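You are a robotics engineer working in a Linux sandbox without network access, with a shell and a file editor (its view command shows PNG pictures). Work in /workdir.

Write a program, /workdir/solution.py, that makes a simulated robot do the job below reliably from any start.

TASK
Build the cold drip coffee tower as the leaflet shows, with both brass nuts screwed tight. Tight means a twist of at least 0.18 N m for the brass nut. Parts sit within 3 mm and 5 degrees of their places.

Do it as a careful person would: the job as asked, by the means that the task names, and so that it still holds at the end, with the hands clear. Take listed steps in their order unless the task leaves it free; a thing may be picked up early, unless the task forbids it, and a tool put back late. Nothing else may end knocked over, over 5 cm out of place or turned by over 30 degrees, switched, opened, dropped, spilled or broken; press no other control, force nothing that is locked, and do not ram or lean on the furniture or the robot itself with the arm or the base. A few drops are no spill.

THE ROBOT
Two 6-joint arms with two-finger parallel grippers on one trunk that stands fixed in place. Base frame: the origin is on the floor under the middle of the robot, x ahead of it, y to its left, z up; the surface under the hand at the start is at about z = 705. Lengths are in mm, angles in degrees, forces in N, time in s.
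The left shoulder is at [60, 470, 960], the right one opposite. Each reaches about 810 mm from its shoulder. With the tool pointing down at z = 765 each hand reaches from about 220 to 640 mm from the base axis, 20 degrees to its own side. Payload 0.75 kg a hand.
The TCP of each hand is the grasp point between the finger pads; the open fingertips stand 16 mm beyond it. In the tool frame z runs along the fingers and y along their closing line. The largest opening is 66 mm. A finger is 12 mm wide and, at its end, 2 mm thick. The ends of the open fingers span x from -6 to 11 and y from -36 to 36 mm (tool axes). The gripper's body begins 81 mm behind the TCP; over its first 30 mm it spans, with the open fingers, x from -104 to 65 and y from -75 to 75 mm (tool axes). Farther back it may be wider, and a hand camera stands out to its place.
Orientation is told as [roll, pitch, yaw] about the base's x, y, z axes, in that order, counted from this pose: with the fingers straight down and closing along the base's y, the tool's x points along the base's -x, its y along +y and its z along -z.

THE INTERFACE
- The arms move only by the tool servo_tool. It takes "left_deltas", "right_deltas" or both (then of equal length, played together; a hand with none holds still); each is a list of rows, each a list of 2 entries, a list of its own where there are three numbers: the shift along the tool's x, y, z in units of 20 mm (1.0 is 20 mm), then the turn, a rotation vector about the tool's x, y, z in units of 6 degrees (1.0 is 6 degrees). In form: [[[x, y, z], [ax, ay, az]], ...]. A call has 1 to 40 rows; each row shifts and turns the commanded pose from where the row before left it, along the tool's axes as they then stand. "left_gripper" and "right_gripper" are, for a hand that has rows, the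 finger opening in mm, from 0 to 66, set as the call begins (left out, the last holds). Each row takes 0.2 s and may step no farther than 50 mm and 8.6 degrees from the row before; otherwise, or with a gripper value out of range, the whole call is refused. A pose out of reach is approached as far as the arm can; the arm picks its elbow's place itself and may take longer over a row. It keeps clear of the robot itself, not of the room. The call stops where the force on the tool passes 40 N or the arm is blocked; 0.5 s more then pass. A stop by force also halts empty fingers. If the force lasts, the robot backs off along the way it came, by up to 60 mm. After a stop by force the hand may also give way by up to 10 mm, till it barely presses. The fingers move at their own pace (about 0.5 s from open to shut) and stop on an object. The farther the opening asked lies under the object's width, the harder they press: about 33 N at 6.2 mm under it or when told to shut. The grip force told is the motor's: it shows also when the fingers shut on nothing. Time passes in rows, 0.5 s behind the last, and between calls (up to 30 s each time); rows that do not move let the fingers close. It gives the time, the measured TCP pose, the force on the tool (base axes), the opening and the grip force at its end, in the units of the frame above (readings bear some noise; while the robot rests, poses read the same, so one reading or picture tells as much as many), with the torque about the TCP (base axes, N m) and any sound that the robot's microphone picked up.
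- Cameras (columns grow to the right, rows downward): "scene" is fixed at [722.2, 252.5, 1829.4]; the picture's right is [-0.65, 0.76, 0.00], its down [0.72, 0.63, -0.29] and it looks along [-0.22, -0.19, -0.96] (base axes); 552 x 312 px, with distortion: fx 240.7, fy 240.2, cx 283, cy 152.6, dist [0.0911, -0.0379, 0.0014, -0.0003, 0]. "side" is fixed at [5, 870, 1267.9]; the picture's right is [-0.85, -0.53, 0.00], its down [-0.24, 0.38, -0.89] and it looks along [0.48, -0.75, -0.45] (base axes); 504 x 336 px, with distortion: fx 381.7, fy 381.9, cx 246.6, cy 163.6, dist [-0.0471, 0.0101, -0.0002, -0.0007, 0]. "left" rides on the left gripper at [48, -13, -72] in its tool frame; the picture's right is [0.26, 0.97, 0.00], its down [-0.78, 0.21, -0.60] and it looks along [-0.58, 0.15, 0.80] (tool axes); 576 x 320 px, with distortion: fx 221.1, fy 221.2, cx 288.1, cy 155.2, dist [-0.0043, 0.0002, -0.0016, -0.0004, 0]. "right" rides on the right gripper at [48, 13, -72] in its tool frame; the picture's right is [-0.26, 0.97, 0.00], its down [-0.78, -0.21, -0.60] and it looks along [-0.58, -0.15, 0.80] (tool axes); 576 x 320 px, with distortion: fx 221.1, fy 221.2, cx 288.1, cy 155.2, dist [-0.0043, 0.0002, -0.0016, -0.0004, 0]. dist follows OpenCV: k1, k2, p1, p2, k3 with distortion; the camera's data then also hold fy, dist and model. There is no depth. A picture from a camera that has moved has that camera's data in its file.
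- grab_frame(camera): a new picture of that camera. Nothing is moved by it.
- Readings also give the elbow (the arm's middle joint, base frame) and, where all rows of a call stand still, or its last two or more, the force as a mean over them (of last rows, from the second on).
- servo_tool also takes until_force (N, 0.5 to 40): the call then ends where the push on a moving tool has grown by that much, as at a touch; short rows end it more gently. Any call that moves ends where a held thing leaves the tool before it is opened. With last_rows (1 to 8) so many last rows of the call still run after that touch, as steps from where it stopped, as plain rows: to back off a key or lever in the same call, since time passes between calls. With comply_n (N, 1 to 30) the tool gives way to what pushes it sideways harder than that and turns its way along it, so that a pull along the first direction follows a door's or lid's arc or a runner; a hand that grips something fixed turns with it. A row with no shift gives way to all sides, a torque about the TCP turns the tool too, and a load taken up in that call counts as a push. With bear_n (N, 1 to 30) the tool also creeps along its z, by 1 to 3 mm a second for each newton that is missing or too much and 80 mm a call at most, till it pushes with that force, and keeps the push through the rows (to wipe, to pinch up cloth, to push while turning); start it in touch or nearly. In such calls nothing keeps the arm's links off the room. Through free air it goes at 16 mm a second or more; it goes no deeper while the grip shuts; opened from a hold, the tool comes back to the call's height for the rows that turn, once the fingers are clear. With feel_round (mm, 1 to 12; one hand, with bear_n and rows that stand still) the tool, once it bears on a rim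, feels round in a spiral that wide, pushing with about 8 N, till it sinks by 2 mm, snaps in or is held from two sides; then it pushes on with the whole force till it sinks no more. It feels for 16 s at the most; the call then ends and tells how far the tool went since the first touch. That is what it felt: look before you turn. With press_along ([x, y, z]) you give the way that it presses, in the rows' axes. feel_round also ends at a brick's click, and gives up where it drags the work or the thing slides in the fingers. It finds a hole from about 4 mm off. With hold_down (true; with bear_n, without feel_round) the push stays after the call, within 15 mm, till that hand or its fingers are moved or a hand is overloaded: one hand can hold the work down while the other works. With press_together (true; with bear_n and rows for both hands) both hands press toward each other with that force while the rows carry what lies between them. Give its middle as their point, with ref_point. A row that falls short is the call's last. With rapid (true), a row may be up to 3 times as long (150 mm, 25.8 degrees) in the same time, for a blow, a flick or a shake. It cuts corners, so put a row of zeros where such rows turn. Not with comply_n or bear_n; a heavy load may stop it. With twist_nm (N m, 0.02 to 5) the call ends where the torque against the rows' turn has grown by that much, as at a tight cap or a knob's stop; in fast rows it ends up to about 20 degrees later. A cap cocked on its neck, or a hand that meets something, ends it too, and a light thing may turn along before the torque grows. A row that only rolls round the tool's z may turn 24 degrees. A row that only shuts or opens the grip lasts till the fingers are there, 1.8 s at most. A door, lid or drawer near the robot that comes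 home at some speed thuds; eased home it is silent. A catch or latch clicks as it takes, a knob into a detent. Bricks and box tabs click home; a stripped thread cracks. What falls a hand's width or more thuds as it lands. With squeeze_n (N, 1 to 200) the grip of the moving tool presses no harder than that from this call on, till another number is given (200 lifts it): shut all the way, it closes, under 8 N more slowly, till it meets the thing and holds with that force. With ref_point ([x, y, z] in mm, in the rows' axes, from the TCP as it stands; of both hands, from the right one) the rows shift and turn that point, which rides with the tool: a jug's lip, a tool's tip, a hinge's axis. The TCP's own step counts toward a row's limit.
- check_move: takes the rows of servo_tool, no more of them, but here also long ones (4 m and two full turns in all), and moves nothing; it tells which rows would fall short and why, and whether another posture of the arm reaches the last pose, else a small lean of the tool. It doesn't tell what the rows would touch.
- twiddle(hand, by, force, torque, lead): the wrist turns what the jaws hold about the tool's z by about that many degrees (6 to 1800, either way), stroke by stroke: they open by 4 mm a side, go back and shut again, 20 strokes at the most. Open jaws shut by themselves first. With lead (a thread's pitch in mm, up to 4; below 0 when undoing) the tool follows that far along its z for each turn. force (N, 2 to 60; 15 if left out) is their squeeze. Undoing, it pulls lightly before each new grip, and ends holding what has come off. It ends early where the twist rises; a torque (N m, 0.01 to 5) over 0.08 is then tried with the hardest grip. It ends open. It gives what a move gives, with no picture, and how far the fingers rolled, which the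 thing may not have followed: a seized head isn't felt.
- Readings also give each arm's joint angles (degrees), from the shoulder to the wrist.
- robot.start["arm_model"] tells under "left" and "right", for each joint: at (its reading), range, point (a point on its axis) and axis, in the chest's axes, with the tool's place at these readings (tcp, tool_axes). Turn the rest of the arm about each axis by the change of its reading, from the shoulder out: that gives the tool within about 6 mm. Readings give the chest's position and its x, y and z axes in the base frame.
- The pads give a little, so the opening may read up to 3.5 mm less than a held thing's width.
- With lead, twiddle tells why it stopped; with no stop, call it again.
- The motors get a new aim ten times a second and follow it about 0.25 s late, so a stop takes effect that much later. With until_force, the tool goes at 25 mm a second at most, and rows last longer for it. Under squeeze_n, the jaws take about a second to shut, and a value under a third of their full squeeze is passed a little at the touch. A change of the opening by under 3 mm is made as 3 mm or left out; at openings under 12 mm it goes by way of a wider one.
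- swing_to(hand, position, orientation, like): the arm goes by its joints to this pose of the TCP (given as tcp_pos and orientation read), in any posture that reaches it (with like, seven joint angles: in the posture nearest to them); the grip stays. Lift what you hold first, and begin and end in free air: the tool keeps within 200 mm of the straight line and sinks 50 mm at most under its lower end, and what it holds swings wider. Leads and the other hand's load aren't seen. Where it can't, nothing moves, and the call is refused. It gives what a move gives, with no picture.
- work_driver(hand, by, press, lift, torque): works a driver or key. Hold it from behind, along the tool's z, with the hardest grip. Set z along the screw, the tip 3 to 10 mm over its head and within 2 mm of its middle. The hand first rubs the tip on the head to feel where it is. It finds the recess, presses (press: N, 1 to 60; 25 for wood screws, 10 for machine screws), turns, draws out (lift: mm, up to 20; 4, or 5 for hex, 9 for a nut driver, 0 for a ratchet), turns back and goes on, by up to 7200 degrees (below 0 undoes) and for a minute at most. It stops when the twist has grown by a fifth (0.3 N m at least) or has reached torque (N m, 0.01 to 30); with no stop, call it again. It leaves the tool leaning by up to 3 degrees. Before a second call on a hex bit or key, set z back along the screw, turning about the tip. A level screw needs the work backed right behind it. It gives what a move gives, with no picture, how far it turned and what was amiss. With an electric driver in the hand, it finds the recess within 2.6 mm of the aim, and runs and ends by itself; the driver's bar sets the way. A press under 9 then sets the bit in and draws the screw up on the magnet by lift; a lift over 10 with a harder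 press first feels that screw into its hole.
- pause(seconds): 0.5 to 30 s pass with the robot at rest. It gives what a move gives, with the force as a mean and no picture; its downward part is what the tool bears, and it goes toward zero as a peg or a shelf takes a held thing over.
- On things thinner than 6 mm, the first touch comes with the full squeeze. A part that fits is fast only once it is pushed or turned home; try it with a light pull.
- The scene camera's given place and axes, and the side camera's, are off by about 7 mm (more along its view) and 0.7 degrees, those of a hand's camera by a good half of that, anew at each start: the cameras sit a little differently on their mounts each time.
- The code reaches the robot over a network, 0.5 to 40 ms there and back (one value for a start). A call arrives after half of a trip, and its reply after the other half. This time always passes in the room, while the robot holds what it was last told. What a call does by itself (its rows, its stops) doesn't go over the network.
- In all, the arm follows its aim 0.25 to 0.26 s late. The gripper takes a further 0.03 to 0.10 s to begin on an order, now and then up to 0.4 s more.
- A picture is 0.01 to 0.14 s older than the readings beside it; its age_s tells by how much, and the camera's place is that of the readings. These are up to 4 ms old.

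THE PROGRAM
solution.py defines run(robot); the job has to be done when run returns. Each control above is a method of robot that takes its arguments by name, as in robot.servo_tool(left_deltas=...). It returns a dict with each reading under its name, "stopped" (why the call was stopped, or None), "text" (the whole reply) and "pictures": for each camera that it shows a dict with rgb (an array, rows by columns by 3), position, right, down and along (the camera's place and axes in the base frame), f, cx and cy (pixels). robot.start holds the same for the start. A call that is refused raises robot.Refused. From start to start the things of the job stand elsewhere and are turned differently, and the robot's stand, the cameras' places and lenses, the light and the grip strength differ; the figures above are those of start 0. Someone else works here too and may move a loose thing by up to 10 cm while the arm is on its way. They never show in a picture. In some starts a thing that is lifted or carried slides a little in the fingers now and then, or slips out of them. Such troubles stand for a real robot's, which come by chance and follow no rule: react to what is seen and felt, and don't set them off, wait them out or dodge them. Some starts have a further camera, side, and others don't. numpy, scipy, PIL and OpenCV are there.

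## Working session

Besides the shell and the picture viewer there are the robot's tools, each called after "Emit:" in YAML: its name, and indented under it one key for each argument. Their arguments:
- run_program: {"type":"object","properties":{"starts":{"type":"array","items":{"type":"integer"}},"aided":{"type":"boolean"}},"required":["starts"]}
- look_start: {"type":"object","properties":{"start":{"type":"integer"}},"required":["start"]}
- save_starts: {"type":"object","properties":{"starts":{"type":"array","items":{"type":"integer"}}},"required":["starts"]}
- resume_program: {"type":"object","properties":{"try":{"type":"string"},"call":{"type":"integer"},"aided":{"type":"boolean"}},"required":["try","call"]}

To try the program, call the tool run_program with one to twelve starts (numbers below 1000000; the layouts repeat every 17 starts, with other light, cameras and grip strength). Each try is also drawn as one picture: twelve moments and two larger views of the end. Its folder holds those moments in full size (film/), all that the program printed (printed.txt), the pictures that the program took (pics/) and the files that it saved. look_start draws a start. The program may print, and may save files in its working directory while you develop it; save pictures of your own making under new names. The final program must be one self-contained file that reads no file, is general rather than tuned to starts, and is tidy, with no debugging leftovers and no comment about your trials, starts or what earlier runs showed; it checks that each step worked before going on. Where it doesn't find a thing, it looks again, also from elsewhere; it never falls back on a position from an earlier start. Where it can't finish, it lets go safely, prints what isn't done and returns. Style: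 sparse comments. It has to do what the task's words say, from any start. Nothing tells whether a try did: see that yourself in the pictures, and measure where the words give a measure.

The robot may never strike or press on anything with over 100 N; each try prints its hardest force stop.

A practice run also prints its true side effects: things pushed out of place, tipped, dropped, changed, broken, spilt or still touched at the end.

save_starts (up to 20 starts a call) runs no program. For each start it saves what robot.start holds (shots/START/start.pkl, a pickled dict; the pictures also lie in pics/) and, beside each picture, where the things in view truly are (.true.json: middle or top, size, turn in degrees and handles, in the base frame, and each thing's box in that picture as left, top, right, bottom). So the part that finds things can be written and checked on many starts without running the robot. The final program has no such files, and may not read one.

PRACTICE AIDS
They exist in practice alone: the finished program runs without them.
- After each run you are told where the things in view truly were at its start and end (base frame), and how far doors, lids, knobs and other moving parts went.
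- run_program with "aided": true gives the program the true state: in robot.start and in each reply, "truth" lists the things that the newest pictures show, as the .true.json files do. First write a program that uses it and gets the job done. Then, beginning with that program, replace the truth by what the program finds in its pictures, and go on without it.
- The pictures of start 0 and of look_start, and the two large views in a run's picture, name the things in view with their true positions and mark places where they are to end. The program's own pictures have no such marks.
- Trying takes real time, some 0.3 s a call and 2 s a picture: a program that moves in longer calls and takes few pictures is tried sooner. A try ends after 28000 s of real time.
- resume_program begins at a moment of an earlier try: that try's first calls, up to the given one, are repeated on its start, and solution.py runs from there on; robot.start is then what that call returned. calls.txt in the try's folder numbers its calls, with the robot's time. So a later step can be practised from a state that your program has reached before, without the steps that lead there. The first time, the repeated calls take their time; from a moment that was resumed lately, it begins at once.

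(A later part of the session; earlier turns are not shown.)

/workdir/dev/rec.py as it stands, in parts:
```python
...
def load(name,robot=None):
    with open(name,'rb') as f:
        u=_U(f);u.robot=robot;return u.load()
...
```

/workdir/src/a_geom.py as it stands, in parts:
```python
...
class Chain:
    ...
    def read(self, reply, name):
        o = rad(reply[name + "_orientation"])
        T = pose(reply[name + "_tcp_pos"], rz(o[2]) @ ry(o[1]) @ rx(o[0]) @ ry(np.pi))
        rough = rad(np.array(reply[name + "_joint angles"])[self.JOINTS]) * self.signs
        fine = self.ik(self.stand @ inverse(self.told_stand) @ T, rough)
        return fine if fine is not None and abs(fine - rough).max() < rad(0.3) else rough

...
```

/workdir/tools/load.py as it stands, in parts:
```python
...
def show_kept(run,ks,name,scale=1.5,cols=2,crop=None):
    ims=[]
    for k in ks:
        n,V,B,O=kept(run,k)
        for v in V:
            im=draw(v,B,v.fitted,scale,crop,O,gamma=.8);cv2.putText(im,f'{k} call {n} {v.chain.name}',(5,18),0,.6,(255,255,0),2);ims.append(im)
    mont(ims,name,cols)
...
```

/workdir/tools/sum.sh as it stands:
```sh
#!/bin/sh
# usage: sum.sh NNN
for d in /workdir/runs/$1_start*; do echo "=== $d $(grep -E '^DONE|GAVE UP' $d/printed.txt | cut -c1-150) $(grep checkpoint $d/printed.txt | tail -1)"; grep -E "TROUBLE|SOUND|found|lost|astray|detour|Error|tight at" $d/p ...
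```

Emit:
run_program:
  starts: [51,52,53,54,55,63,64,65]
  aided: true

```text
start 51: the program ran to its end; ended at 1349 s after 806 calls; force stops 0; side effects: none; picture: runs/033_start51/film.png
truly, at the start (base frame, mm): amber jar middle [630.0, 236.0, 745.0], turned -84.0 degrees; jar strainer middle [486.0, 442.0, 719.0], turned 34.0 degrees; grounds cup middle [365.0, 391.0, 746.0], turned 162.0 degrees; stemmed filter middle [335.0, 285.0, 747.0], turned -166.0 degrees; drip spreader middle [513.0, 351.0, 721.0], turned 73.0 degrees; water tank middle [642.0, 139.0, 742.0], turned 143.0 degrees; needle valve middle [348.0, -260.0, 764.0], turned -88.0 degrees; tank lid middle [329.0, -336.0, 721.0], turned 145.0 degrees; tower shelf middle [594.0, -335.0, 719.0], turned -93.0 degrees; brass sleeve middle [433.0, -248.0, 756.0], turned -88.0 degrees; tower shelf middle [513.0, -330.0, 719.0], turned -88.0 degrees; brass sleeve middle [436.0, -363.0, 756.0], turned -88.0 degrees; brass nut middle [611.0, -189.0, 713.0], turned -128.0 degrees; brass nut middle [392.0, -417.0, 722.0], turned 147.0 degrees; tower parts board middle [475.0, -331.0, 719.0], turned -88.0 degrees; drip tower base middle [522.0, -10.0, 817.0], turned -90.0 degrees
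truly, at the end (base frame, mm): amber jar middle [350.0, -11.0, 757.0], turned -83.0 degrees; jar strainer middle [350.0, -11.0, 789.0], turned 98.0 degrees; grounds cup middle [349.0, -11.0, 836.0], turned 133.0 degrees; stemmed filter middle [349.0, -11.0, 857.0], turned -166.0 degrees; drip spreader middle [349.0, -11.0, 869.0], turned 54.0 degrees; water tank middle [349.0, -12.0, 937.0], turned 115.0 degrees; needle valve middle [349.0, -12.0, 946.0], turned -87.0 degrees; tank lid middle [349.0, -12.0, 975.0], turned 135.0 degrees; tower shelf middle [349.0, -11.0, 909.0], turned -89.0 degrees; brass sleeve middle [348.0, 64.0, 862.0], turned -90.0 degrees; tower shelf middle [350.0, -10.0, 815.0], turned 91.0 degrees; brass sleeve middle [350.0, -86.0, 862.0], turned -117.0 degrees; brass nut middle [350.0, -86.0, 922.0], turned 177.0 degrees; brass nut middle [348.0, 64.0, 922.0], turned 136.0 degrees; teal gym shorts middle [420.0, -683.0, 740.0], its own corners (two of the hem, then the upper outer ends) [[469.0, -694.0, 706.0], [464.0, -577.0, 706.0], [353.0, -564.0, 710.0], [330.0, -712.0, 707.0]], the middle of its top edge [399.0, -606.0, 706.0], 18% lying open; tower parts board middle [475.0, -331.0, 719.0], turned -88.0 degrees
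truly, parts that move: coffee mill crank turns from 0 (shut) to 360 (open) degrees: 0 at the start, 0 to 0 on the way, 0 at the end
14 0.17 0.14]
 791     off gate [-1.07  0.65  4.26] [ 0.08 -0.12 -0.  ]
 794     measured 0.68 0.68 242 [0.16 0.18 0.14]
 794     off gate [-0.61  0.37 -2.6 ] [ 0.59 -1.04 -0.01]
 794     off seat [-0.49  0.4   3.53] [ 0.59 -1.04 -0.01]
 797     measured 0.63 0.69 238 [0.16 0.21 0.15]
 797     off seat [0.35 0.17 3.56] [ 1.62 -1.05 -0.01]
 801     measured 0.69 0.7 291 [0.13 0.16 0.17]
 801     placed [-0.31 -0.17  0.13] [-0.99  0.61  0.  ]
== checkpoint 14 call 804 t 1343 cpu 127
DONE 1348.7

start 52: the program ran to its end; ended at 1417 s after 866 calls; force stops 0; side effects: none; picture: runs/033_start52/film.png
truly, at the start (base frame, mm): amber jar middle [536.0, 46.0, 736.0], turned 78.0 degrees; jar strainer middle [406.0, 375.0, 722.0], turned -144.0 degrees; grounds cup middle [540.0, 251.0, 746.0], turned 167.0 degrees; stemmed filter middle [513.0, 395.0, 743.0], turned -175.0 degrees; drip spreader middle [240.0, 325.0, 721.0], turned 104.0 degrees; water tank middle [384.0, 183.0, 751.0], turned -140.0 degrees; needle valve middle [258.0, -295.0, 764.0], turned -87.0 degrees; tank lid middle [231.0, -393.0, 721.0], turned 9.0 degrees; tower shelf middle [531.0, -446.0, 719.0], turned -88.0 degrees; brass sleeve middle [342.0, -281.0, 756.0], turned -87.0 degrees; tower shelf middle [416.0, -448.0, 719.0], turned -88.0 degrees; brass sleeve middle [348.0, -396.0, 756.0], turned -87.0 degrees; brass nut middle [444.0, -282.0, 722.0], turned 176.0 degrees; brass nut middle [351.0, -478.0, 722.0], turned -129.0 degrees; tower parts board middle [386.0, -364.0, 719.0], turned -87.0 degrees; drip tower base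 middle [422.0, -60.0, 817.0], turned -90.0 degrees
truly, at the end (base frame, mm): amber jar middle [352.0, -23.0, 757.0], turned 105.0 degrees; jar strainer middle [351.0, -22.0, 789.0], turned -86.0 degrees; grounds cup middle [352.0, -24.0, 836.0], turned -136.0 degrees; stemmed filter middle [352.0, -23.0, 857.0], turned -154.0 degrees; drip spreader middle [352.0, -23.0, 869.0], turned -113.0 degrees; water tank middle [352.0, -23.0, 937.0], turned -129.0 degrees; needle valve middle [352.0, -23.0, 946.0], turned -106.0 degrees; tank lid middle [352.0, -23.0, 975.0], turned -84.0 degrees; tower shelf middle [352.0, -24.0, 815.0], turned 88.0 degrees; brass sleeve middle [354.0, 52.0, 862.0], turned -120.0 degrees; tower shelf middle [352.0, -23.0, 909.0], turned -92.0 degrees; brass sleeve middle [350.0, -98.0, 862.0], turned -117.0 degrees; brass nut middle [354.0, 51.0, 922.0], turned 100.0 degrees; brass nut middle [350.0, -99.0, 922.0], turned -85.0 degrees; teal gym shorts middle [320.0, -733.0, 740.0], its own corners (two of the hem, then the upper outer ends) [[369.0, -744.0, 706.0], [364.0, -627.0, 706.0], [253.0, -614.0, 710.0], [230.0, -762.0, 707.0]], the middle of its top edge [299.0, -656.0, 706.0], 18% lying open; tower parts board middle [386.0, -364.0, 719.0], turned -87.0 degrees
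truly, parts that move: coffee mill crank turns from 0 (shut) to 360 (open) degrees: 0 at the start, 0 to 0 on the way, 0 at the end; coffee mill drawer slides from 0 (shut) to 75 (open) mm: 0 at the start, 0 to 0 on the way, 0 at the end
4 0.13 0.13]
 851     off gate [ 0.47  0.25 -7.12] [ 0.22 -0.02 -0.  ]
 854     measured 0.65 0.57 309 [0.15 0.14 0.14]
 854     off gate [ 1.17 -0.26  3.12] [ 0.09  0.02 -0.  ]
 857     measured 0.65 0.69 241 [0.15 0.15 0.14]
 857     off gate [ 1.51  0.09 -4.99] [ 0.58 -0.11 -0.  ]
 857     off seat [1.56 0.17 1.  ] [ 0.58 -0.11 -0.  ]
 861     measured 0.65 0.69 278 [0.13 0.14 0.17]
 861     placed [ 0.87 -0.36  0.09] [ 0.5  -0.48 -0.  ]
== checkpoint 14 call 864 t 1411 cpu 115
DONE 1416.8

start 53: the program ran to its end; ended at 819 s after 487 calls; force stops 1, the hardest at 47 N; side effects: ct base tipped; picture: runs/033_start53/film.png
truly, at the start (base frame, mm): amber jar middle [485.0, 198.0, 740.0], turned -35.0 degrees; jar strainer middle [501.0, 457.0, 722.0], turned 79.0 degrees; grounds cup middle [614.0, 337.0, 746.0], turned -45.0 degrees; stemmed filter middle [392.0, 327.0, 747.0], turned 28.0 degrees; drip spreader middle [372.0, 454.0, 721.0], turned -26.0 degrees; water tank middle [625.0, 203.0, 742.0], turned -131.0 degrees; needle valve middle [368.0, -204.0, 764.0], turned -91.0 degrees; tank lid middle [339.0, -386.0, 721.0], turned 29.0 degrees; tower shelf middle [617.0, -284.0, 719.0], turned -91.0 degrees; brass sleeve middle [453.0, -196.0, 756.0], turned -91.0 degrees; tower shelf middle [530.0, -282.0, 719.0], turned -91.0 degrees; brass sleeve middle [451.0, -311.0, 756.0], turned -91.0 degrees; brass nut middle [461.0, -385.0, 722.0], turned -179.0 degrees; brass nut middle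 [639.0, -144.0, 713.0], turned 161.0 degrees; drip tower base middle [522.0, 40.0, 817.0], turned -90.0 degrees; tower parts board middle [492.0, -282.0, 719.0], turned -91.0 degrees
truly, at the end (base frame, mm): amber jar middle [678.0, 121.0, 733.0], turned 61.0 degrees; jar strainer middle [566.0, 21.0, 713.0], turned 85.0 degrees; grounds cup middle [614.0, 337.0, 746.0], turned -45.0 degrees; stemmed filter middle [392.0, 327.0, 747.0], turned 28.0 degrees; drip spreader middle [372.0, 454.0, 721.0], turned -26.0 degrees; water tank middle [625.0, 203.0, 742.0], turned -131.0 degrees; needle valve middle [369.0, -208.0, 764.0], turned -79.0 degrees; tank lid middle [341.0, -386.0, 721.0], turned 30.0 degrees; tower shelf middle [618.0, -281.0, 719.0], turned -91.0 degrees; brass sleeve middle [457.0, -197.0, 757.0], turned -89.0 degrees; tower shelf middle [544.0, -206.0, 750.0], turned -93.0 degrees; brass sleeve middle [460.0, -312.0, 757.0], turned -91.0 degrees; brass nut middle [463.0, -383.0, 722.0], turned -178.0 degrees; brass nut middle [639.0, -143.0, 713.0], turned 162.0 degrees; teal gym shorts middle [420.0, -633.0, 740.0], its own corners (two of the hem, then the upper outer ends) [[469.0, -644.0, 706.0], [464.0, -527.0, 706.0], [353.0, -514.0, 710.0], [330.0, -662.0, 707.0]], the middle of its top edge [399.0, -556.0, 706.0], 18% lying open; glassware board middle [503.0, 347.0, 709.0], turned -89.0 degrees
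truly, parts that move: coffee mill crank turns from 0 (shut) to 360 (open) degrees: 0 at the start, 0 to 0 on the way, 0 at the end; coffee mill drawer slides from 0 (shut) to 75 (open) mm: 0 at the start, 0 to 0 on the way, 0 at the end
^
  File "solution.py", line 2032, in resight
    raise Trouble("the tower is not to be seen")
<run_path>.Trouble: the tower is not to be seen
  STOP 482 stopped in row 15 (right hand): the held thing left the tool; the commanded pose is now the measured one |  axes: [[1.0, 0.0, 0.0], [0.0, 1.0, 0.0], [0.0, 0.0, 1.0]] stops so far: 1, the hardest at 47 N stopped in row 15 (right hand): the held thing left the tool; the commanded pose is now the measured one
GAVE UP the tower is not to be seen

start 54: the program ran to its end; ended at 1318 s after 665 calls; force stops 2, the hardest at 60 N; side effects: ct lid on the floor; mill was pushed out of place; ct shelf1 is still touched; picture: runs/033_start54/film.png
truly, at the start (base frame, mm): amber jar middle [423.0, 259.0, 745.0], turned 63.0 degrees; jar strainer middle [385.0, 475.0, 722.0], turned 77.0 degrees; grounds cup middle [247.0, 240.0, 746.0], turned 160.0 degrees; stemmed filter middle [350.0, 396.0, 747.0], turned -66.0 degrees; drip spreader middle [221.0, 352.0, 720.0], turned 122.0 degrees; water tank middle [550.0, 81.0, 742.0], turned 4.0 degrees; needle valve middle [272.0, -200.0, 764.0], turned -90.0 degrees; tank lid middle [221.0, -310.0, 720.0], turned 73.0 degrees; tower shelf middle [522.0, -275.0, 719.0], turned -90.0 degrees; brass sleeve middle [357.0, -190.0, 756.0], turned -90.0 degrees; tower shelf middle [435.0, -275.0, 719.0], turned -90.0 degrees; brass sleeve middle [357.0, -305.0, 756.0], turned -90.0 degrees; brass nut middle [288.0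, -388.0, 722.0], turned 47.0 degrees; brass nut middle [370.0, -408.0, 715.0], turned -137.0 degrees; drip tower base middle [422.0, 40.0, 817.0], turned -90.0 degrees; tower parts board middle [397.0, -275.0, 719.0], turned -90.0 degrees
truly, at the end (base frame, mm): amber jar middle [347.0, -16.0, 757.0], turned 58.0 degrees; jar strainer middle [347.0, -16.0, 789.0], turned 121.0 degrees; grounds cup middle [347.0, -16.0, 836.0], turned -74.0 degrees; stemmed filter middle [348.0, -16.0, 857.0], turned -98.0 degrees; drip spreader middle [347.0, -16.0, 869.0], turned -57.0 degrees; water tank middle [550.0, 81.0, 742.0], turned 4.0 degrees; needle valve middle [229.0, -192.0, 764.0], turned -81.0 degrees; tank lid middle [77.0, -310.0, 7.0], turned 61.0 degrees; tower shelf middle [347.0, -16.0, 815.0], turned -90.0 degrees; brass sleeve middle [347.0, -90.0, 862.0], turned -140.0 degrees; tower shelf middle [257.0, -523.0, 990.0], turned 180.0 degrees; brass sleeve middle [347.0, 60.0, 862.0], turned -6.0 degrees; brass nut middle [278.0, -376.0, 722.0], turned 56.0 degrees; brass nut middle [368.0, -405.0, 713.0], turned -128.0 degrees; coffee mill crank middle [404.0, -431.0, 903.0], turned to -244.6 degrees (shut 0.0, open 360.0); teal gym shorts middle [320.0, -633.0, 740.0], its own corners (two of the hem, then the upper outer ends) [[369.0, -644.0, 706.0], [364.0, -527.0, 706.0], [253.0, -514.0, 710.0], [230.0, -662.0, 707.0]], the middle of its top edge [299.0, -556.0, 706.0], 18% lying open
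truly, parts that move: coffee mill crank turns from 0 (shut) to 360 (open) degrees: 0 at the start, -245 to 0 on the way, -244.6 at the end; coffee mill drawer slides from 0 (shut) to 75 (open) mm: 0 at the start, 0 to 0 on the way, 0 at the end
, line 2109, in go_on
    self.persist(self.install, slot)
    ~~~~~~~~~~~~^^^^^^^^^^^^^^^^^^^^
  File "solution.py", line 2095, in persist
    raise reason
  File "solution.py", line 2090, in persist
    self.recover()
    ~~~~~~~~~~~~^^
  File "solution.py", line 2080, in recover
    self.resight()
    ~~~~~~~~~~~~^^
  File "solution.py", line 2032, in resight
    raise Trouble("the tower is not to be seen")
<run_path>.Trouble: the tower is not to be seen
GAVE UP the tower is not to be seen

start 55: the program ran to its end; ended at 1304 s after 760 calls; force stops 0; side effects: none; picture: runs/033_start55/film.png
truly, at the start (base frame, mm): amber jar middle [525.0, 240.0, 745.0], turned 107.0 degrees; jar strainer middle [307.0, 481.0, 722.0], turned 101.0 degrees; grounds cup middle [496.0, 377.0, 746.0], turned 59.0 degrees; stemmed filter middle [422.0, 415.0, 747.0], turned -177.0 degrees; drip spreader middle [221.0, 427.0, 720.0], turned 9.0 degrees; water tank middle [400.0, 192.0, 742.0], turned -151.0 degrees; needle valve middle [268.0, -185.0, 764.0], turned -81.0 degrees; tank lid middle [220.0, -252.0, 718.0], turned -167.0 degrees; tower shelf middle [539.0, -185.0, 719.0], turned 124.0 degrees; brass sleeve middle [351.0, -162.0, 756.0], turned -81.0 degrees; tower shelf middle [441.0, -233.0, 719.0], turned -81.0 degrees; brass sleeve middle [369.0, -275.0, 756.0], turned -81.0 degrees; brass nut middle [317.0, -268.0, 722.0], turned 27.0 degrees; brass nut middle [348.0, -411.0, 713.0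], turned 178.0 degrees; drip tower base middle [422.0, 40.0, 817.0], turned -90.0 degrees; glassware board middle [397.0, 355.0, 709.0], turned -90.0 degrees
truly, at the end (base frame, mm): amber jar middle [347.0, 0.0, 757.0], turned 172.0 degrees; jar strainer middle [346.0, 0.0, 789.0], turned 10.0 degrees; grounds cup middle [346.0, -1.0, 836.0], turned 44.0 degrees; stemmed filter middle [346.0, 0.0, 857.0], turned -132.0 degrees; drip spreader middle [346.0, 0.0, 869.0], turned -162.0 degrees; water tank middle [348.0, -1.0, 937.0], turned -136.0 degrees; needle valve middle [348.0, -1.0, 946.0], turned -110.0 degrees; tank lid middle [347.0, 0.0, 975.0], turned 77.0 degrees; tower shelf middle [347.0, -1.0, 815.0], turned -91.0 degrees; brass sleeve middle [349.0, 74.0, 862.0], turned -95.0 degrees; tower shelf middle [347.0, -1.0, 909.0], turned -91.0 degrees; brass sleeve middle [346.0, -75.0, 862.0], turned -79.0 degrees; brass nut middle [349.0, 75.0, 922.0], turned -18.0 degrees; brass nut middle [346.0, -75.0, 922.0], turned -91.0 degrees; teal gym shorts middle [320.0, -633.0, 740.0], its own corners (two of the hem, then the upper outer ends) [[369.0, -644.0, 706.0], [364.0, -527.0, 706.0], [253.0, -514.0, 710.0], [230.0, -662.0, 707.0]], the middle of its top edge [299.0, -556.0, 706.0], 18% lying open; coffee mill crank middle [540.0, -687.0, 903.0], turned to 0.0 degrees (shut 0.0, open 360.0)
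truly, parts that move: coffee mill crank turns from 0 (shut) to 360 (open) degrees: 0 at the start, 0 to 0 on the way, 0 at the end
3 [0.17 0.18 0.13]
 745     off gate [-0.56  0.03  2.04] [ 0.23 -0.29 -0.  ]
 748     measured 0.67 0.76 232 [0.18 0.2  0.14]
 748     off gate [ 0.35  0.41 -3.75] [ 0.34 -0.84 -0.  ]
 748     off seat [0.45 0.44 2.06] [ 0.34 -0.84 -0.  ]
 751     measured 0.66 0.77 234 [0.17 0.2  0.13]
 751     off seat [1.11 1.29 1.51] [ 0.78 -1.41 -0.01]
 755     measured 0.65 0.66 300 [0.15 0.17 0.17]
 755     placed [0.28 0.71 0.04] [-0.97  0.    0.01]
== checkpoint 14 call 758 t 1298 cpu 119
DONE 1303.7

start 63: the program ran to its end; ended at 1458 s after 860 calls; force stops 0; side effects: none; picture: runs/033_start63/film.png
truly, at the start (base frame, mm): amber jar middle [529.0, 337.0, 745.0], turned 40.0 degrees; jar strainer middle [425.0, 561.0, 722.0], turned 177.0 degrees; grounds cup middle [503.0, 431.0, 746.0], turned 25.0 degrees; stemmed filter middle [256.0, 405.0, 747.0], turned -142.0 degrees; drip spreader middle [251.0, 543.0, 721.0], turned 18.0 degrees; water tank middle [383.0, 371.0, 751.0], turned 62.0 degrees; needle valve middle [272.0, -100.0, 764.0], turned -90.0 degrees; tank lid middle [213.0, -74.0, 718.0], turned -150.0 degrees; tower shelf middle [540.0, -232.0, 719.0], turned 71.0 degrees; brass sleeve middle [357.0, -90.0, 756.0], turned -90.0 degrees; tower shelf middle [419.0, -230.0, 719.0], turned 89.0 degrees; brass sleeve middle [357.0, -205.0, 756.0], turned -90.0 degrees; brass nut middle [241.0, -208.0, 722.0], turned -49.0 degrees; brass nut middle [261.0, -262.0, 722.0], turned -18.0 degrees; drip tower base middle [422.0, 140.0, 817.0], turned -90.0 degrees; glassware board middle [401.0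, 456.0, 709.0], turned -93.0 degrees
truly, at the end (base frame, mm): amber jar middle [343.0, 69.0, 757.0], turned 79.0 degrees; jar strainer middle [342.0, 69.0, 789.0], turned -157.0 degrees; grounds cup middle [342.0, 68.0, 836.0], turned 53.0 degrees; stemmed filter middle [342.0, 68.0, 857.0], turned -28.0 degrees; drip spreader middle [342.0, 68.0, 869.0], turned -122.0 degrees; water tank middle [343.0, 70.0, 937.0], turned -4.0 degrees; needle valve middle [343.0, 70.0, 946.0], turned -139.0 degrees; tank lid middle [343.0, 70.0, 975.0], turned 84.0 degrees; tower shelf middle [342.0, 69.0, 909.0], turned 85.0 degrees; brass sleeve middle [348.0, 143.0, 862.0], turned -111.0 degrees; tower shelf middle [342.0, 69.0, 815.0], turned 85.0 degrees; brass sleeve middle [336.0, -5.0, 862.0], turned -140.0 degrees; brass nut middle [336.0, -5.0, 922.0], turned -166.0 degrees; brass nut middle [348.0, 144.0, 922.0], turned -114.0 degrees; teal gym shorts middle [320.0, -533.0, 740.0], its own corners (two of the hem, then the upper outer ends) [[369.0, -544.0, 706.0], [364.0, -427.0, 706.0], [253.0, -414.0, 710.0], [230.0, -562.0, 707.0]], the middle of its top edge [299.0, -456.0, 706.0], 18% lying open; coffee mill crank middle [532.0, -591.0, 903.0], turned to 6.4 degrees (shut 0.0, open 360.0)
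truly, parts that move: coffee mill drawer slides from 0 (shut) to 75 (open) mm: 0 at the start, 0 to 0 on the way, 0 at the end; coffee mill crank turns from 0 (shut) to 360 (open) degrees: 0 at the start, 0 to 6.4 on the way, 6.4 at the end
6 0.16 0.12]
 845     off gate [-0.25 -0.26  2.41] [-0.17  0.19 -0.  ]
 848     measured 0.68 0.69 200 [0.17 0.16 0.12]
 848     off gate [ 0.92  0.63 -3.36] [ 0.73 -0.46 -0.  ]
 848     off seat [0.99 0.7  2.58] [ 0.73 -0.46 -0.  ]
 851     measured 0.68 0.67 204 [0.18 0.18 0.12]
 851     off seat [ 0.28 -0.3   3.8 ] [ 1.28 -0.82 -0.01]
 855     measured 0.67 0.66 259 [0.16 0.15 0.15]
 855     placed [-0.15 -0.25 -0.04] [-0.44  1.16 -0.01]
== checkpoint 14 call 858 t 1450 cpu 134
DONE 1457.7

start 64: the program ran to its end; ended at 1567 s after 920 calls; force stops 0; side effects: none; picture: runs/033_start64/film.png
truly, at the start (base frame, mm): amber jar middle [489.0, 206.0, 736.0], turned -84.0 degrees; jar strainer middle [397.0, 412.0, 722.0], turned -42.0 degrees; grounds cup middle [506.0, 388.0, 746.0], turned -3.0 degrees; stemmed filter middle [299.0, 346.0, 747.0], turned 104.0 degrees; drip spreader middle [226.0, 241.0, 720.0], turned 139.0 degrees; water tank middle [409.0, 305.0, 751.0], turned -86.0 degrees; needle valve middle [269.0, -202.0, 764.0], turned -90.0 degrees; tank lid middle [221.0, -361.0, 721.0], turned -33.0 degrees; tower shelf middle [519.0, -277.0, 719.0], turned -90.0 degrees; brass sleeve middle [354.0, -192.0, 756.0], turned -90.0 degrees; tower shelf middle [432.0, -277.0, 719.0], turned -90.0 degrees; brass sleeve middle [354.0, -307.0, 756.0], turned -90.0 degrees; brass nut middle [305.0, -408.0, 717.0], turned -46.0 degrees; brass nut middle [354.0, -364.0, 722.0],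 turned -90.0 degrees; drip tower base middle [422.0, 40.0, 817.0], turned -90.0 degrees; tower parts board middle [394.0, -277.0, 719.0], turned -90.0 degrees
truly, at the end (base frame, mm): amber jar middle [340.0, -4.0, 757.0], turned -85.0 degrees; grounds cup middle [339.0, -4.0, 836.0], turned 45.0 degrees; stemmed filter middle [338.0, -3.0, 857.0], turned 179.0 degrees; water tank middle [339.0, -4.0, 937.0], turned -160.0 degrees; needle valve middle [340.0, -5.0, 946.0], turned -179.0 degrees; tank lid middle [339.0, -4.0, 975.0], turned -166.0 degrees; tower shelf middle [339.0, -4.0, 815.0], turned -91.0 degrees; brass sleeve middle [340.0, 71.0, 862.0], turned -97.0 degrees; tower shelf middle [339.0, -4.0, 909.0], turned -91.0 degrees; brass sleeve middle [338.0, -79.0, 862.0], turned -2.0 degrees; brass nut middle [339.0, -78.0, 922.0], turned 84.0 degrees; brass nut middle [340.0, 72.0, 922.0], turned -30.0 degrees; teal gym shorts middle [320.0, -633.0, 740.0], its own corners (two of the hem, then the upper outer ends) [[369.0, -644.0, 706.0], [364.0, -527.0, 706.0], [253.0, -514.0, 710.0], [230.0, -662.0, 707.0]], the middle of its top edge [299.0, -556.0, 706.0], 18% lying open; coffee mill crank middle [540.0, -687.0, 903.0], turned to 0.0 degrees (shut 0.0, open 360.0); glassware board middle [395.0, 364.0, 709.0], turned -86.0 degrees; coffee mill drawer middle [518.0, -620.0, 737.0], slid to 0.0 (shut 0.0, open 75.0)
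truly, parts that move: coffee mill crank turns from 0 (shut) to 360 (open) degrees: 0 at the start, 0 to 0 on the way, 0 at the end; coffee mill drawer slides from 0 (shut) to 75 (open) mm: 0 at the start, 0 to 0 on the way, 0 at the end
4 0.18 0.09]
 905     off gate [ 0.12  0.34 -7.43] [-0.02 -0.07  0.  ]
 908     measured 0.68 0.62 308 [0.15 0.19 0.1 ]
 908     off gate [ 0.13 -0.17  4.01] [ 0.03  0.04 -0.  ]
 911     measured 0.65 0.69 232 [0.17 0.22 0.11]
 911     off gate [ 0.28  0.51 -4.68] [ 0.18 -0.02  0.  ]
 911     off seat [0.28 0.52 0.99] [ 0.18 -0.02  0.  ]
 915     measured 0.62 0.71 296 [0.14 0.19 0.14]
 915     placed [ 0.14  0.66 -0.07] [-0.6   0.41  0.  ]
== checkpoint 14 call 918 t 1561 cpu 174
DONE 1566.9

start 65: the program ran to its end; ended at 1407 s after 812 calls; force stops 0; side effects: none; picture: runs/033_start65/film.png
truly, at the start (base frame, mm): amber jar middle [535.0, -19.0, 736.0], turned -96.0 degrees; jar strainer middle [362.0, 218.0, 722.0], turned 81.0 degrees; grounds cup middle [475.0, 175.0, 746.0], turned 96.0 degrees; stemmed filter middle [317.0, 293.0, 747.0], turned 177.0 degrees; drip spreader middle [213.0, 181.0, 721.0], turned 78.0 degrees; water tank middle [408.0, 47.0, 742.0], turned -43.0 degrees; needle valve middle [260.0, -341.0, 764.0], turned -84.0 degrees; tank lid middle [277.0, -473.0, 721.0], turned -120.0 degrees; tower shelf middle [503.0, -356.0, 719.0], turned -88.0 degrees; brass sleeve middle [343.0, -323.0, 756.0], turned -84.0 degrees; tower shelf middle [429.0, -400.0, 719.0], turned -84.0 degrees; brass sleeve middle [354.0, -437.0, 756.0], turned -84.0 degrees; brass nut middle [294.0, -295.0, 722.0], turned 4.0 degrees; brass nut middle [239.0, -298.0, 722.0], turned -60.0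 degrees; tower parts board middle [391.0, -403.0, 719.0], turned -84.0 degrees; drip tower base middle [422.0, -110.0, 817.0], turned -90.0 degrees
truly, at the end (base frame, mm): amber jar middle [338.0, -90.0, 757.0], turned -143.0 degrees; jar strainer middle [337.0, -90.0, 789.0], turned 85.0 degrees; grounds cup middle [337.0, -90.0, 836.0], turned 81.0 degrees; stemmed filter middle [337.0, -89.0, 857.0], turned -126.0 degrees; drip spreader middle [337.0, -89.0, 869.0], turned -180.0 degrees; water tank middle [338.0, -89.0, 937.0], turned -29.0 degrees; needle valve middle [338.0, -89.0, 946.0], turned -131.0 degrees; tank lid middle [339.0, -89.0, 975.0], turned 56.0 degrees; tower shelf middle [337.0, -90.0, 815.0], turned -92.0 degrees; brass sleeve middle [335.0, -164.0, 862.0], turned -87.0 degrees; tower shelf middle [337.0, -89.0, 909.0], turned -91.0 degrees; brass sleeve middle [339.0, -15.0, 862.0], turned -100.0 degrees; brass nut middle [340.0, -15.0, 922.0], turned 175.0 degrees; brass nut middle [335.0, -165.0, 922.0], turned -35.0 degrees; tower parts board middle [391.0, -403.0, 719.0], turned -84.0 degrees; teal gym shorts middle [320.0, -783.0, 740.0], its own corners (two of the hem, then the upper outer ends) [[369.0, -794.0, 706.0], [364.0, -677.0, 706.0], [253.0, -664.0, 710.0], [230.0, -812.0, 707.0]], the middle of its top edge [299.0, -706.0, 706.0], 18% lying open
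truly, parts that move: coffee mill crank turns from 0 (shut) to 360 (open) degrees: 0 at the start, 0 to 0 on the way, 0 at the end
12 0.12 0.12]
 797     off gate [-0.1  -0.21  1.99] [-0.41 -0.23  0.  ]
 800     measured 0.67 0.66 272 [0.12 0.12 0.12]
 800     off gate [ 0.39  0.02 -2.58] [ 0.72 -0.24 -0.  ]
 800     off seat [0.45 0.1  3.3 ] [ 0.72 -0.24 -0.  ]
 803     measured 0.66 0.67 282 [0.14 0.14 0.13]
 803     off seat [-0.73 -0.86  3.42] [ 2.35 -1.36 -0.01]
 807     measured 0.66 0.7 291 [0.12 0.12 0.14]
 807     placed [ 0.82 -0.01  0.17] [ 0.63 -0.57  0.  ]
== checkpoint 14 call 810 t 1402 cpu 164
DONE 1407.4
```

```bash
cd /workdir && tools/sum.sh 033 230 | awk '/===/{n=0} {if(n++<24)print}'
```

```text
=== /workdir/runs/033_start51 DONE 1348.7 == checkpoint 14 call 804 t 1343 cpu 127
 572     tight at 0.55 [0.09 0.   0.09 0.09 0.1  0.3 ]
 696     tight at -0.46 [0.   0.   0.   0.26]
=== /workdir/runs/033_start52 DONE 1416.8 == checkpoint 14 call 864 t 1411 cpu 115
!! TROUBLE call 178 t 350: the shelf or the tower is not to be seen @ install > lay > lower > gauge
 183   lost from the hand shelf 44.6 [343.28 -14.61 835.2 ]
 205   found [('shelf', ([342.,   4., 814.]), 1, (1.09)), ('shelf', ([342.,  12., 814.]), 0, (1.02))]
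 214   found [('shelf', ([341.,  -5., 814.]), 0, (1.23)), ('shelf', ([342.,   4., 814.]), 0, (1.16))]
 594     tight at -0.94 [0.   0.   0.   0.29]
 717     tight at -0.53 [0.  0.  0.  0.4]
=== /workdir/runs/033_start53 GAVE UP the tower is not to be seen == checkpoint 2 call 151 t 300 cpu 44
!! TROUBLE call 163 t 324: the hand does not get to the shelf @ install > lay > fetch > pick
 176   found [('shelf', ([ 525., -299.,  718.]), 0, (1.7))]
 185   found [('shelf', ([ 525., -299.,  718.]), 0, (1.9))]
!! TROUBLE call 384 t 615: the right arm was stopped: stopped in row 3 (right hand): the force on the tool passed its limit at 47 N (the readings are from after the stop);  @ install > lay > lower > advance > send > play
!! TROUBLE call 397 t 640: the tower is not to be seen @ recover > resight
!! TROUBLE call 410 t 666: the tower is not to be seen @ recover > resight
!! TROUBLE call 423 t 692: the tower is not to be seen @ recover > resight
!! TROUBLE call 436 t 717: the tower is not to be seen @ recover > resight
!! TROUBLE call 449 t 743: the tower is not to be seen @ recover > resight
!! TROUBLE call 462 t 768: the tower is not to be seen @ recover > resight
!! TROUBLE call 475 t 793: the tower is not to be seen @ recover > resight
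=== /workdir/runs/033_start54 GAVE UP the tower is not to be seen == checkpoint 8 call 528 t 1022 cpu 166
  SOUND 131 ['heard: thud']
!! TROUBLE call 208 t 432: the shelf is not where it was @ install > lay > fetch > pick
 221   found [('shelf', ([ 495., -231.,  720.]), 0, (1.83))]
 228   found [('shelf', ([ 495., -231.,  719.]), 0, (1.95))]
!! TROUBLE call 231 t 467: the right arm was stopped: stopped in row 12 (right hand): the force on the tool passed its limit at 60 N (the readings are from after the stop);  @ install > lay > fetch > pick > travel > follow > send 
!! TROUBLE call 238 t 476: the right arm was stopped: stopped in row 5 (right hand): the force on the tool passed its limit at 40 N (the readings are from after the stop);  @ install > lay > fetch > pick > travel > follow > send >
!! TROUBLE call 352 t 677: the left arm was stopped: stopped in row 6 (left hand): the held thing left the tool;  @ install > lay > fetch > pick > line > send > play
 354   lost from the hand spreader 0.0 [218.04 353.58 759.08]
 366   found [('spreader', ([212., 353., 718.]), 17, (1.77))]
 373   found [('spreader', ([212., 353., 718.]), 16, (1.89))]
!! TROUBLE call 414 t 790: the sleeve is not where it was @ install > lay > fetch > pick
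 427   found [('sleeve', ([ 334., -281.,  755.]), 0, (1.11)), ('sleeve', ([ 334., -280.,  768.]), 1, (1.04)), ('sleeve', ([ 396., -267.,  899.]), 104, (0.91)), ('sleeve', ([ 365., -296.,  964.]), 55, (1.11))]
 436   found [('sleeve', ([ 334., -281.,  756.]), 0, (1.58)), ('sleeve', ([ 334., -281.,  765.]), 0, (1.26))]
!! TROUBLE call 474 t 921: the sleeve is not where it was @ install > lay > fetch > pick
 487   found [('sleeve', ([ 315., -167.,  756.]), 0, (1.18))]
 496   found [('sleeve', ([ 316., -167.,  756.]), 0, (1.48))]
!! TROUBLE call 532 t 1029: the shelf is not where it was @ install > lay > fetch > pick
 545   found [('shelf', ([ 409., -242.,  719.]), 0, (1.78))]
 554   found [('shelf', ([ 409., -243.,  719.]), 0, (1.93))]
!! TROUBLE call 577 t 1108: the right arm was stopped: stopped in row 4 (right hand): the held thing left the tool;  @ install > lay > lower > line > send > play
 582   lost from the hand shelf 0.0 [345.66 -11.3  907.99]
!! TROUBLE call 593 t 1144: the tower is not to be seen @ recover > resight
!! TROUBLE call 604 t 1170: the tower is not to be seen @ recover > resight
=== /workdir/runs/033_start55 DONE 1303.7 == checkpoint 14 call 758 t 1298 cpu 119
 518     tight at 0.28 [0.   0.   0.   0.26]
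 642     tight at -0.45 [0.   0.   0.   0.27]
=== /workdir/runs/033_start63 DONE 1457.7 == checkpoint 14 call 858 t 1450 cpu 134
 617     tight at 0.92 [0.   0.   0.   0.33]
 735     tight at -0.11 [0.   0.   0.   0.32]
=== /workdir/runs/033_start64 DONE 1566.9 == checkpoint 14 call 918 t 1561 cpu 174
 613     tight at -1.47 [0.   0.   0.   0.33]
 742     tight at -0.27 [0.   0.   0.   0.35]
!! TROUBLE call 754 t 1273: the left arm was stopped: stopped in row 4 (left hand): the held thing left the tool;  @ install > lay > bring > travel > follow > send > play
 756   lost from the hand tank 0.0 [412.54 302.   856.92]
 768   found [('tank', ([411., 301., 751.]), 0, (1.58))]
 777   found [('tank', ([411., 301., 752.]), 0, (1.88))]
!! TROUBLE call 820 t 1400: the right arm was stopped: stopped in row 7 (right hand): the held thing left the tool;  @ install > lay > fetch > pick > line > send > play
 823   lost from the hand valve 0.0 [ 272.23 -199.12  808.69]
 834   found [('valve', ([ 271., -203.,  763.]), 5, (1.17))]
 843   found [('valve', ([ 271., -203.,  763.]), 5, (1.56))]
=== /workdir/runs/033_start65 DONE 1407.4 == checkpoint 14 call 810 t 1402 cpu 164
!! TROUBLE call 140 t 296: the strainer is not where it was @ install > lay > fetch > pick
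 153   found [('strainer', ([412., 172., 723.]), 0, (1.94))]
 162   found [('strainer', ([412., 172., 723.]), 0, (2.14))]
 551     tight at 0.17 [0.   0.   0.   0.21 0.27]
 695     tight at -1.77 [0.   0.   0.09 0.   0.11 0.32]
```

```bash
cd /workdir && sed -n '/checkpoint 2 /,/TROUBLE call 397/p' runs/033_start53/printed.txt | cut -c1-200 | awk 'NR<75 || NR>140'
```

```text
== checkpoint 2 call 151 t 300 cpu 44
 151   shelf plan 8.83 right [ 531.39 -273.04  718.24] 0.0 [22.2   0.   18.23] 5.0
 157     refit shelf [ 0.15 -0.58  0.93] 0.78 252
 163     at grasp [1.27 0.48 8.77] 0.0
!! TROUBLE call 163 t 324: the hand does not get to the shelf @ install > lay > fetch > pick
 176   found [('shelf', array([ 525., -299.,  718.]), 0, np.float64(1.7))]
 185   found [('shelf', array([ 525., -299.,  718.]), 0, np.float64(1.9))]
 185     placed [ 165.04 -290.19  -96.89] [ 0.    0.   -1.69]
 185   shelf plan 8.05 right [ 524.8  -298.55  718.11] 0.0 [-72.7    0.    18.09] 35.0
 189     refit shelf [ 1.14  2.8  -0.25] 0.67 170
 195     at grasp [0.95 1.05 1.84] 0.51
 196     opening 53.3
 202     measured 0.75 0.49 597 [0.18 0.21 0.15]
 203       sink [ 6.55  2.31 -0.54]
 204       sink [-0.88  0.79 -0.6 ]
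 205       sink [ 1.66 -0.29 -0.81]
 206       sink [-1.21  1.18 -1.1 ]
 208     measured 0.75 0.48 591 [0.16 0.21 0.15]
 208     off gate [-1.7  -0.8   5.36] [0.37 0.58 0.05]
 209       sink [-0.64 -0.54 -0.84]
 210       sink [ 0.69  1.22 -1.62]
 211       sink [ 1.4  -0.14 -0.16]
 212       sink [-0.79 -0.65 -0.39]
 214     measured 0.74 0.48 602 [0.16 0.23 0.15]
 214     off gate [-0.71 -0.16  5.76] [0.61 0.11 0.07]
 217     measured 0.75 0.5 602 [0.15 0.22 0.14]
 217     off gate [2.27 2.23 2.62] [ 1.88 -0.05 -0.6 ]
 217     stir (2, 3)
 220     measured 0.75 0.48 592 [0.16 0.21 0.15]
 220     off gate [-4.24  0.52  2.71] [ 1.12 -0.02 -0.01]
 220     stir (3, 4.5)
 223     measured 0.75 0.46 597 [0.16 0.21 0.15]
 223     off gate [-4.32  3.5   2.64] [ 1.05 -0.4   0.03]
 225       sink [ 0.39 -0.11  0.08]
 227     measured 0.73 0.5 608 [0.14 0.21 0.15]
 227     off gate [0.85 1.84 5.94] [ 0.3  -0.46 -0.16]
 228       sink [-1.33  0.17  1.21]
 229       sink [1.8  0.18 0.12]
 230       sink [-0.34  0.19 -0.13]
 232     measured 0.74 0.5 609 [0.14 0.2  0.15]
 232     off gate [-0.19  1.31  5.75] [0.4  0.03 0.38]
 233       sink [ 1.89 -0.37 -0.26]
 234       sink [-0.88  1.75 -0.27]
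 235       sink [-0.58  0.53  0.61]
 237     measured 0.74 0.49 611 [0.14 0.21 0.15]
 237     off gate [-0.93  1.08  6.51] [ 0.14 -0.07  0.36]
 238       sink [ 0.14 -1.45  0.27]
 239       sink [-0.04  1.02  0.72]
 240       sink [-2.71 -0.18  0.2 ]
 241       sink [-0.74 -0.08 -0.94]
 243     measured 0.75 0.49 603 [0.15 0.24 0.16]
 243     off gate [-0.72 -2.77  5.57] [-0.54  0.14 -0.12]
 246     measured 0.75 0.48 599 [0.15 0.21 0.15]
 246     off gate [ 1.14 -2.3   3.2 ] [ 1.14 -0.12 -0.11]
 246     stir (2, 3)
 249     measured 0.75 0.5 605 [0.15 0.23 0.16]
 249     off gate [-3.05  5.94  2.13] [ 1.07 -0.43  0.43]
 249     stir (3, 4.5)
 252     measured 0.75 0.48 606 [0.16 0.22 0.17]
 252     off gate [-3.21  2.08  2.46] [ 0.94 -0.11  0.7 ]
 254       sink [0.42 1.4  1.84]
 255       sink [ 0.71  0.23 -0.33]
 256       sink [0.12 0.34 0.6 ]
 258     measured 0.74 0.49 613 [0.16 0.22 0.18]
 258     off gate [0.75 1.58 6.43] [ 0.2  -0.38 -0.37]
 259       sink [-0.12 -0.78  0.26]
 260       sink [ 0.5  -0.89 -1.11]
 261       sink [ 1.79 -0.62 -0.71]
 262       sink [ 0.21  1.02 -1.44]
 264     measured 0.75 0.51 615 [0.14 0.19 0.15]
 264     off gate [0.09 2.42 4.72] [0.18 0.24 0.13]
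 265       sink [-0.32  1.28 -0.3 ]
 266       sink [-0.13 -0.9   0.45]
 267       sink [-0.8  -0.55 -0.68]
 341     measured 0.74 0.5 628 [0.14 0.21 0.16]
 341     off gate [-0.41 -0.02  6.97] [0.18 0.02 0.17]
 344     measured 0.75 0.48 623 [0.14 0.19 0.17]
 344     off gate [0.77 1.6  2.52] [ 1.61 -0.25 -0.04]
 344     stir (2, 3)
 347     measured 0.74 0.5 625 [0.14 0.2  0.18]
 347     off gate [-5.42  4.58  1.82] [ 1.49 -0.19  0.66]
 347     stir (3, 4.5)
 350     measured 0.74 0.48 627 [0.14 0.18 0.17]
 350     off gate [-6.07  1.73  2.13] [ 1.24 -0.11  0.12]
 352       sink [0.56 0.05 0.31]
 354     measured 0.74 0.5 635 [0.13 0.22 0.17]
 354     off gate [0.41 1.02 6.33] [0.31 0.06 0.28]
 355       sink [0.46 1.2  0.32]
 356       sink [-0.92 -0.2   0.33]
 357       sink [ 0.12 -1.57  0.46]
 358       sink [ 0.87 -0.69 -0.63]
 360     measured 0.74 0.49 626 [0.13 0.21 0.17]
 360     off gate [ 1.21 -0.06  5.37] [ 0.19  0.   -0.09]
 361       sink [-1.22  0.71  0.11]
 362       sink [-0.22  0.11 -0.43]
 364     measured 0.75 0.64 627 [0.1  0.15 0.13]
 364     off gate [0.46 7.36 4.07] [-1.12 -2.1  -1.15]
 365       sink [-1.76 -0.22  0.25]
 366       sink [ 1.18 -0.3  -0.84]
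 367       sink [1.   0.67 0.41]
 368       sink [ 0.97  0.28 -0.53]
 370     measured 0.74 0.72 604 [0.12 0.16 0.13]
 370     off gate [1.28 0.33 5.52] [-0.33  1.15 -0.22]
 373     measured 0.73 0.72 595 [0.11 0.17 0.13]
 373     off gate [1.94 0.55 0.08] [ 0.47  1.26 -0.61]
 373     stir (2, 3)
 376     measured 0.71 0.69 560 [0.11 0.16 0.13]
 376     off gate [-0.79 -0.28 -9.5 ] [-0.47 -0.75 -0.07]
 376     off seat [ -0.95  -0.33 108.5 ] [-0.47 -0.75 -0.07]
 379     measured 0.73 0.7 417 [0.12 0.21 0.14]
 379     off seat [-0.52  0.81 11.01] [ 0.99 -0.07  0.4 ]
 382     measured 0.73 0.7 416 [0.12 0.21 0.14]
 382     off seat [-0.27  0.72 11.09] [ 1.45 -0.04  0.21]
  STOP 383 stopped in row 3 (right hand): the force on the tool passed its limit at 47 N (the readings are from after the stop); the commanded pose is now the measured one | ]] stops so far: 1, the ha
!! TROUBLE call 384 t 615: the right arm was stopped: stopped in row 3 (right hand): the force on the tool passed its limit at 47 N (the readings are from after the stop); the commanded pose is now th
 397   resight 0.22 [-20.65 -47.31   0.03] 2.24 [np.float64(0.24), np.float64(0.17), np.float64(0.17)]
!! TROUBLE call 397 t 640: the tower is not to be seen @ recover > resight
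```

View /workdir/runs/033_start53/film.png

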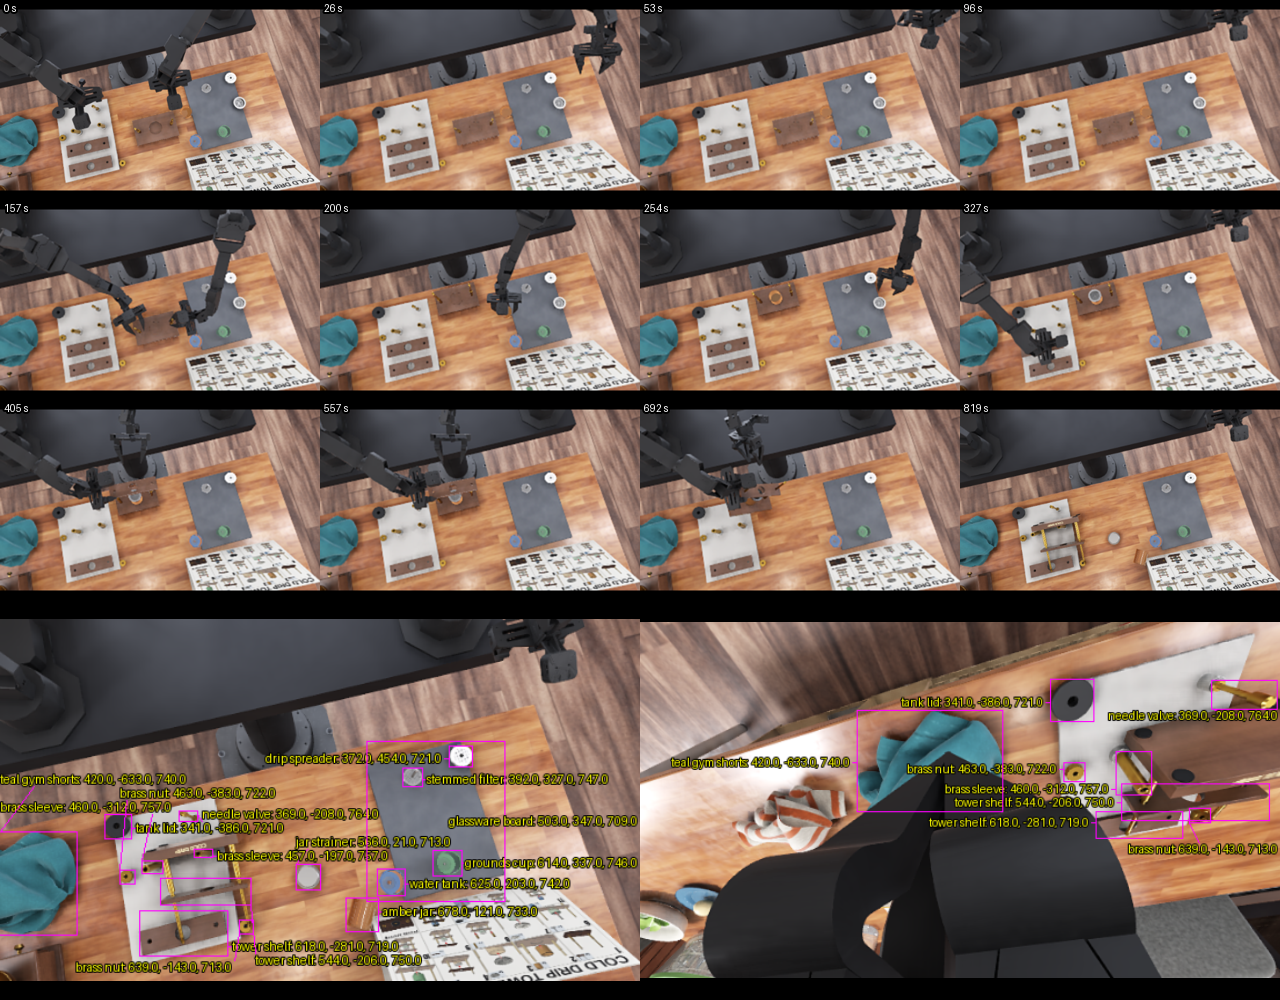

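```bash
cd /workdir && cat tools/tr.py; python tools/tr.py 033_start53 shelf,base 0 400 2>&1 | cut -c1-170 | head -70; rm -f v/*.png; python - <<'EOF'
exec(open('/workdir/tools/load.py').read())
show_kept('033_start53',[157,189,202,364,382],'/workdir/v/a.png',1.25,2)
EOF
```

```text
exec(open('/workdir/tools/load.py').read())
def moves(run,kinds=None,lo=0,hi=1e9,tol=2.5):
    S,L=read_log(run);last={}
    for n,(name,k,r) in enumerate(L,1):
        if isinstance(r,str):continue
        for t in r.get('truth',[]):
            if t['name'] not in KIND: continue
            kd=KIND[t['name']]
            if kinds and kd not in kinds: continue
            c=np.array(t['centre']);P=last.setdefault(kd,[])
            near=[p for p in P if norm(p[0]-c)<tol and abs(p[1]-t['tilt'])<3]
            if not near:
                if kd not in('sleeve','nut','shelf','board'): P.clear()
                P.append((c,t['tilt']))
                if lo<=n<=hi: print(n,name,kd,c,'tilt',t['tilt'],'yaw',t['yaw'])
if __name__=='__main__':
    a=sys.argv;moves(a[1],a[2].split(',') if a[2]!='-' else None,int(a[3]),int(a[4]))
1 swing_to shelf [ 617. -284.  719.] tilt 0 yaw -91.0
1 swing_to shelf [ 530. -282.  719.] tilt 0 yaw -91.0
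1 swing_to base [522.  40. 817.] tilt 0 yaw -90.0
71 servo_tool base [362. -16. 817.] tilt 0 yaw -90.0
158 servo_tool shelf [ 519. -311.  719.] tilt 0 yaw -91.0
159 servo_tool shelf [ 521. -309.  719.] tilt 0 yaw -92.0
190 servo_tool shelf [ 524. -302.  722.] tilt 5 yaw -86.0
191 servo_tool shelf [ 525. -297.  719.] tilt 0 yaw -92.0
193 servo_tool shelf [ 617. -280.  719.] tilt 0 yaw -91.0
197 servo_tool shelf [ 528. -292.  765.] tilt 0 yaw -92.0
198 servo_tool shelf [363.   1. 956.] tilt 1 yaw -90.0
203 servo_tool shelf [370.  -3. 936.] tilt 2 yaw -92.0
204 servo_tool shelf [362.  -5. 936.] tilt 2 yaw -92.0
210 servo_tool shelf [364.  -2. 935.] tilt 2 yaw -91.0
211 servo_tool shelf [365.  -4. 937.] tilt 2 yaw -92.0
218 servo_tool shelf [359.  -1. 933.] tilt 2 yaw -91.0
224 servo_tool shelf [349.   4. 936.] tilt 2 yaw -90.0
228 servo_tool shelf [362.  -3. 938.] tilt 2 yaw -91.0
247 servo_tool shelf [360.   3. 933.] tilt 2 yaw -91.0
253 servo_tool shelf [353.   0. 938.] tilt 2 yaw -90.0
254 servo_tool shelf [364.  -1. 939.] tilt 2 yaw -91.0
289 servo_tool shelf [362.  -7. 938.] tilt 2 yaw -91.0
291 servo_tool shelf [364.  -9. 938.] tilt 2 yaw -91.0
292 servo_tool shelf [362.  -8. 935.] tilt 2 yaw -91.0
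298 servo_tool shelf [359.  -5. 933.] tilt 2 yaw -91.0
304 servo_tool shelf [351.  -2. 937.] tilt 2 yaw -90.0
314 servo_tool shelf [365.  -6. 934.] tilt 2 yaw -91.0
323 servo_tool shelf [352.   0. 935.] tilt 1 yaw -89.0
351 servo_tool shelf [348.  -4. 938.] tilt 2 yaw -90.0
365 servo_tool shelf [360. -16. 939.] tilt 0 yaw -90.0
366 servo_tool shelf [364. -16. 938.] tilt 0 yaw -90.0
371 servo_tool shelf [364. -15. 932.] tilt 1 yaw -90.0
374 servo_tool shelf [360. -17. 923.] tilt 1 yaw -90.0
377 servo_tool shelf [361. -15. 824.] tilt 1 yaw -90.0
384 swing_to shelf [361. -17. 822.] tilt 0 yaw -90.0
390 servo_tool shelf [355. -41. 884.] tilt 37 yaw -88.0
390 servo_tool base [355. -51. 867.] tilt 32 yaw -88.0
392 servo_tool base [358. -52. 868.] tilt 32 yaw -89.0
394 servo_tool shelf [358. -41. 887.] tilt 37 yaw -89.0
398 swing_to shelf [359. -40. 890.] tilt 37 yaw -89.0
398 swing_to base [359. -52. 871.] tilt 32 yaw -89.0
```

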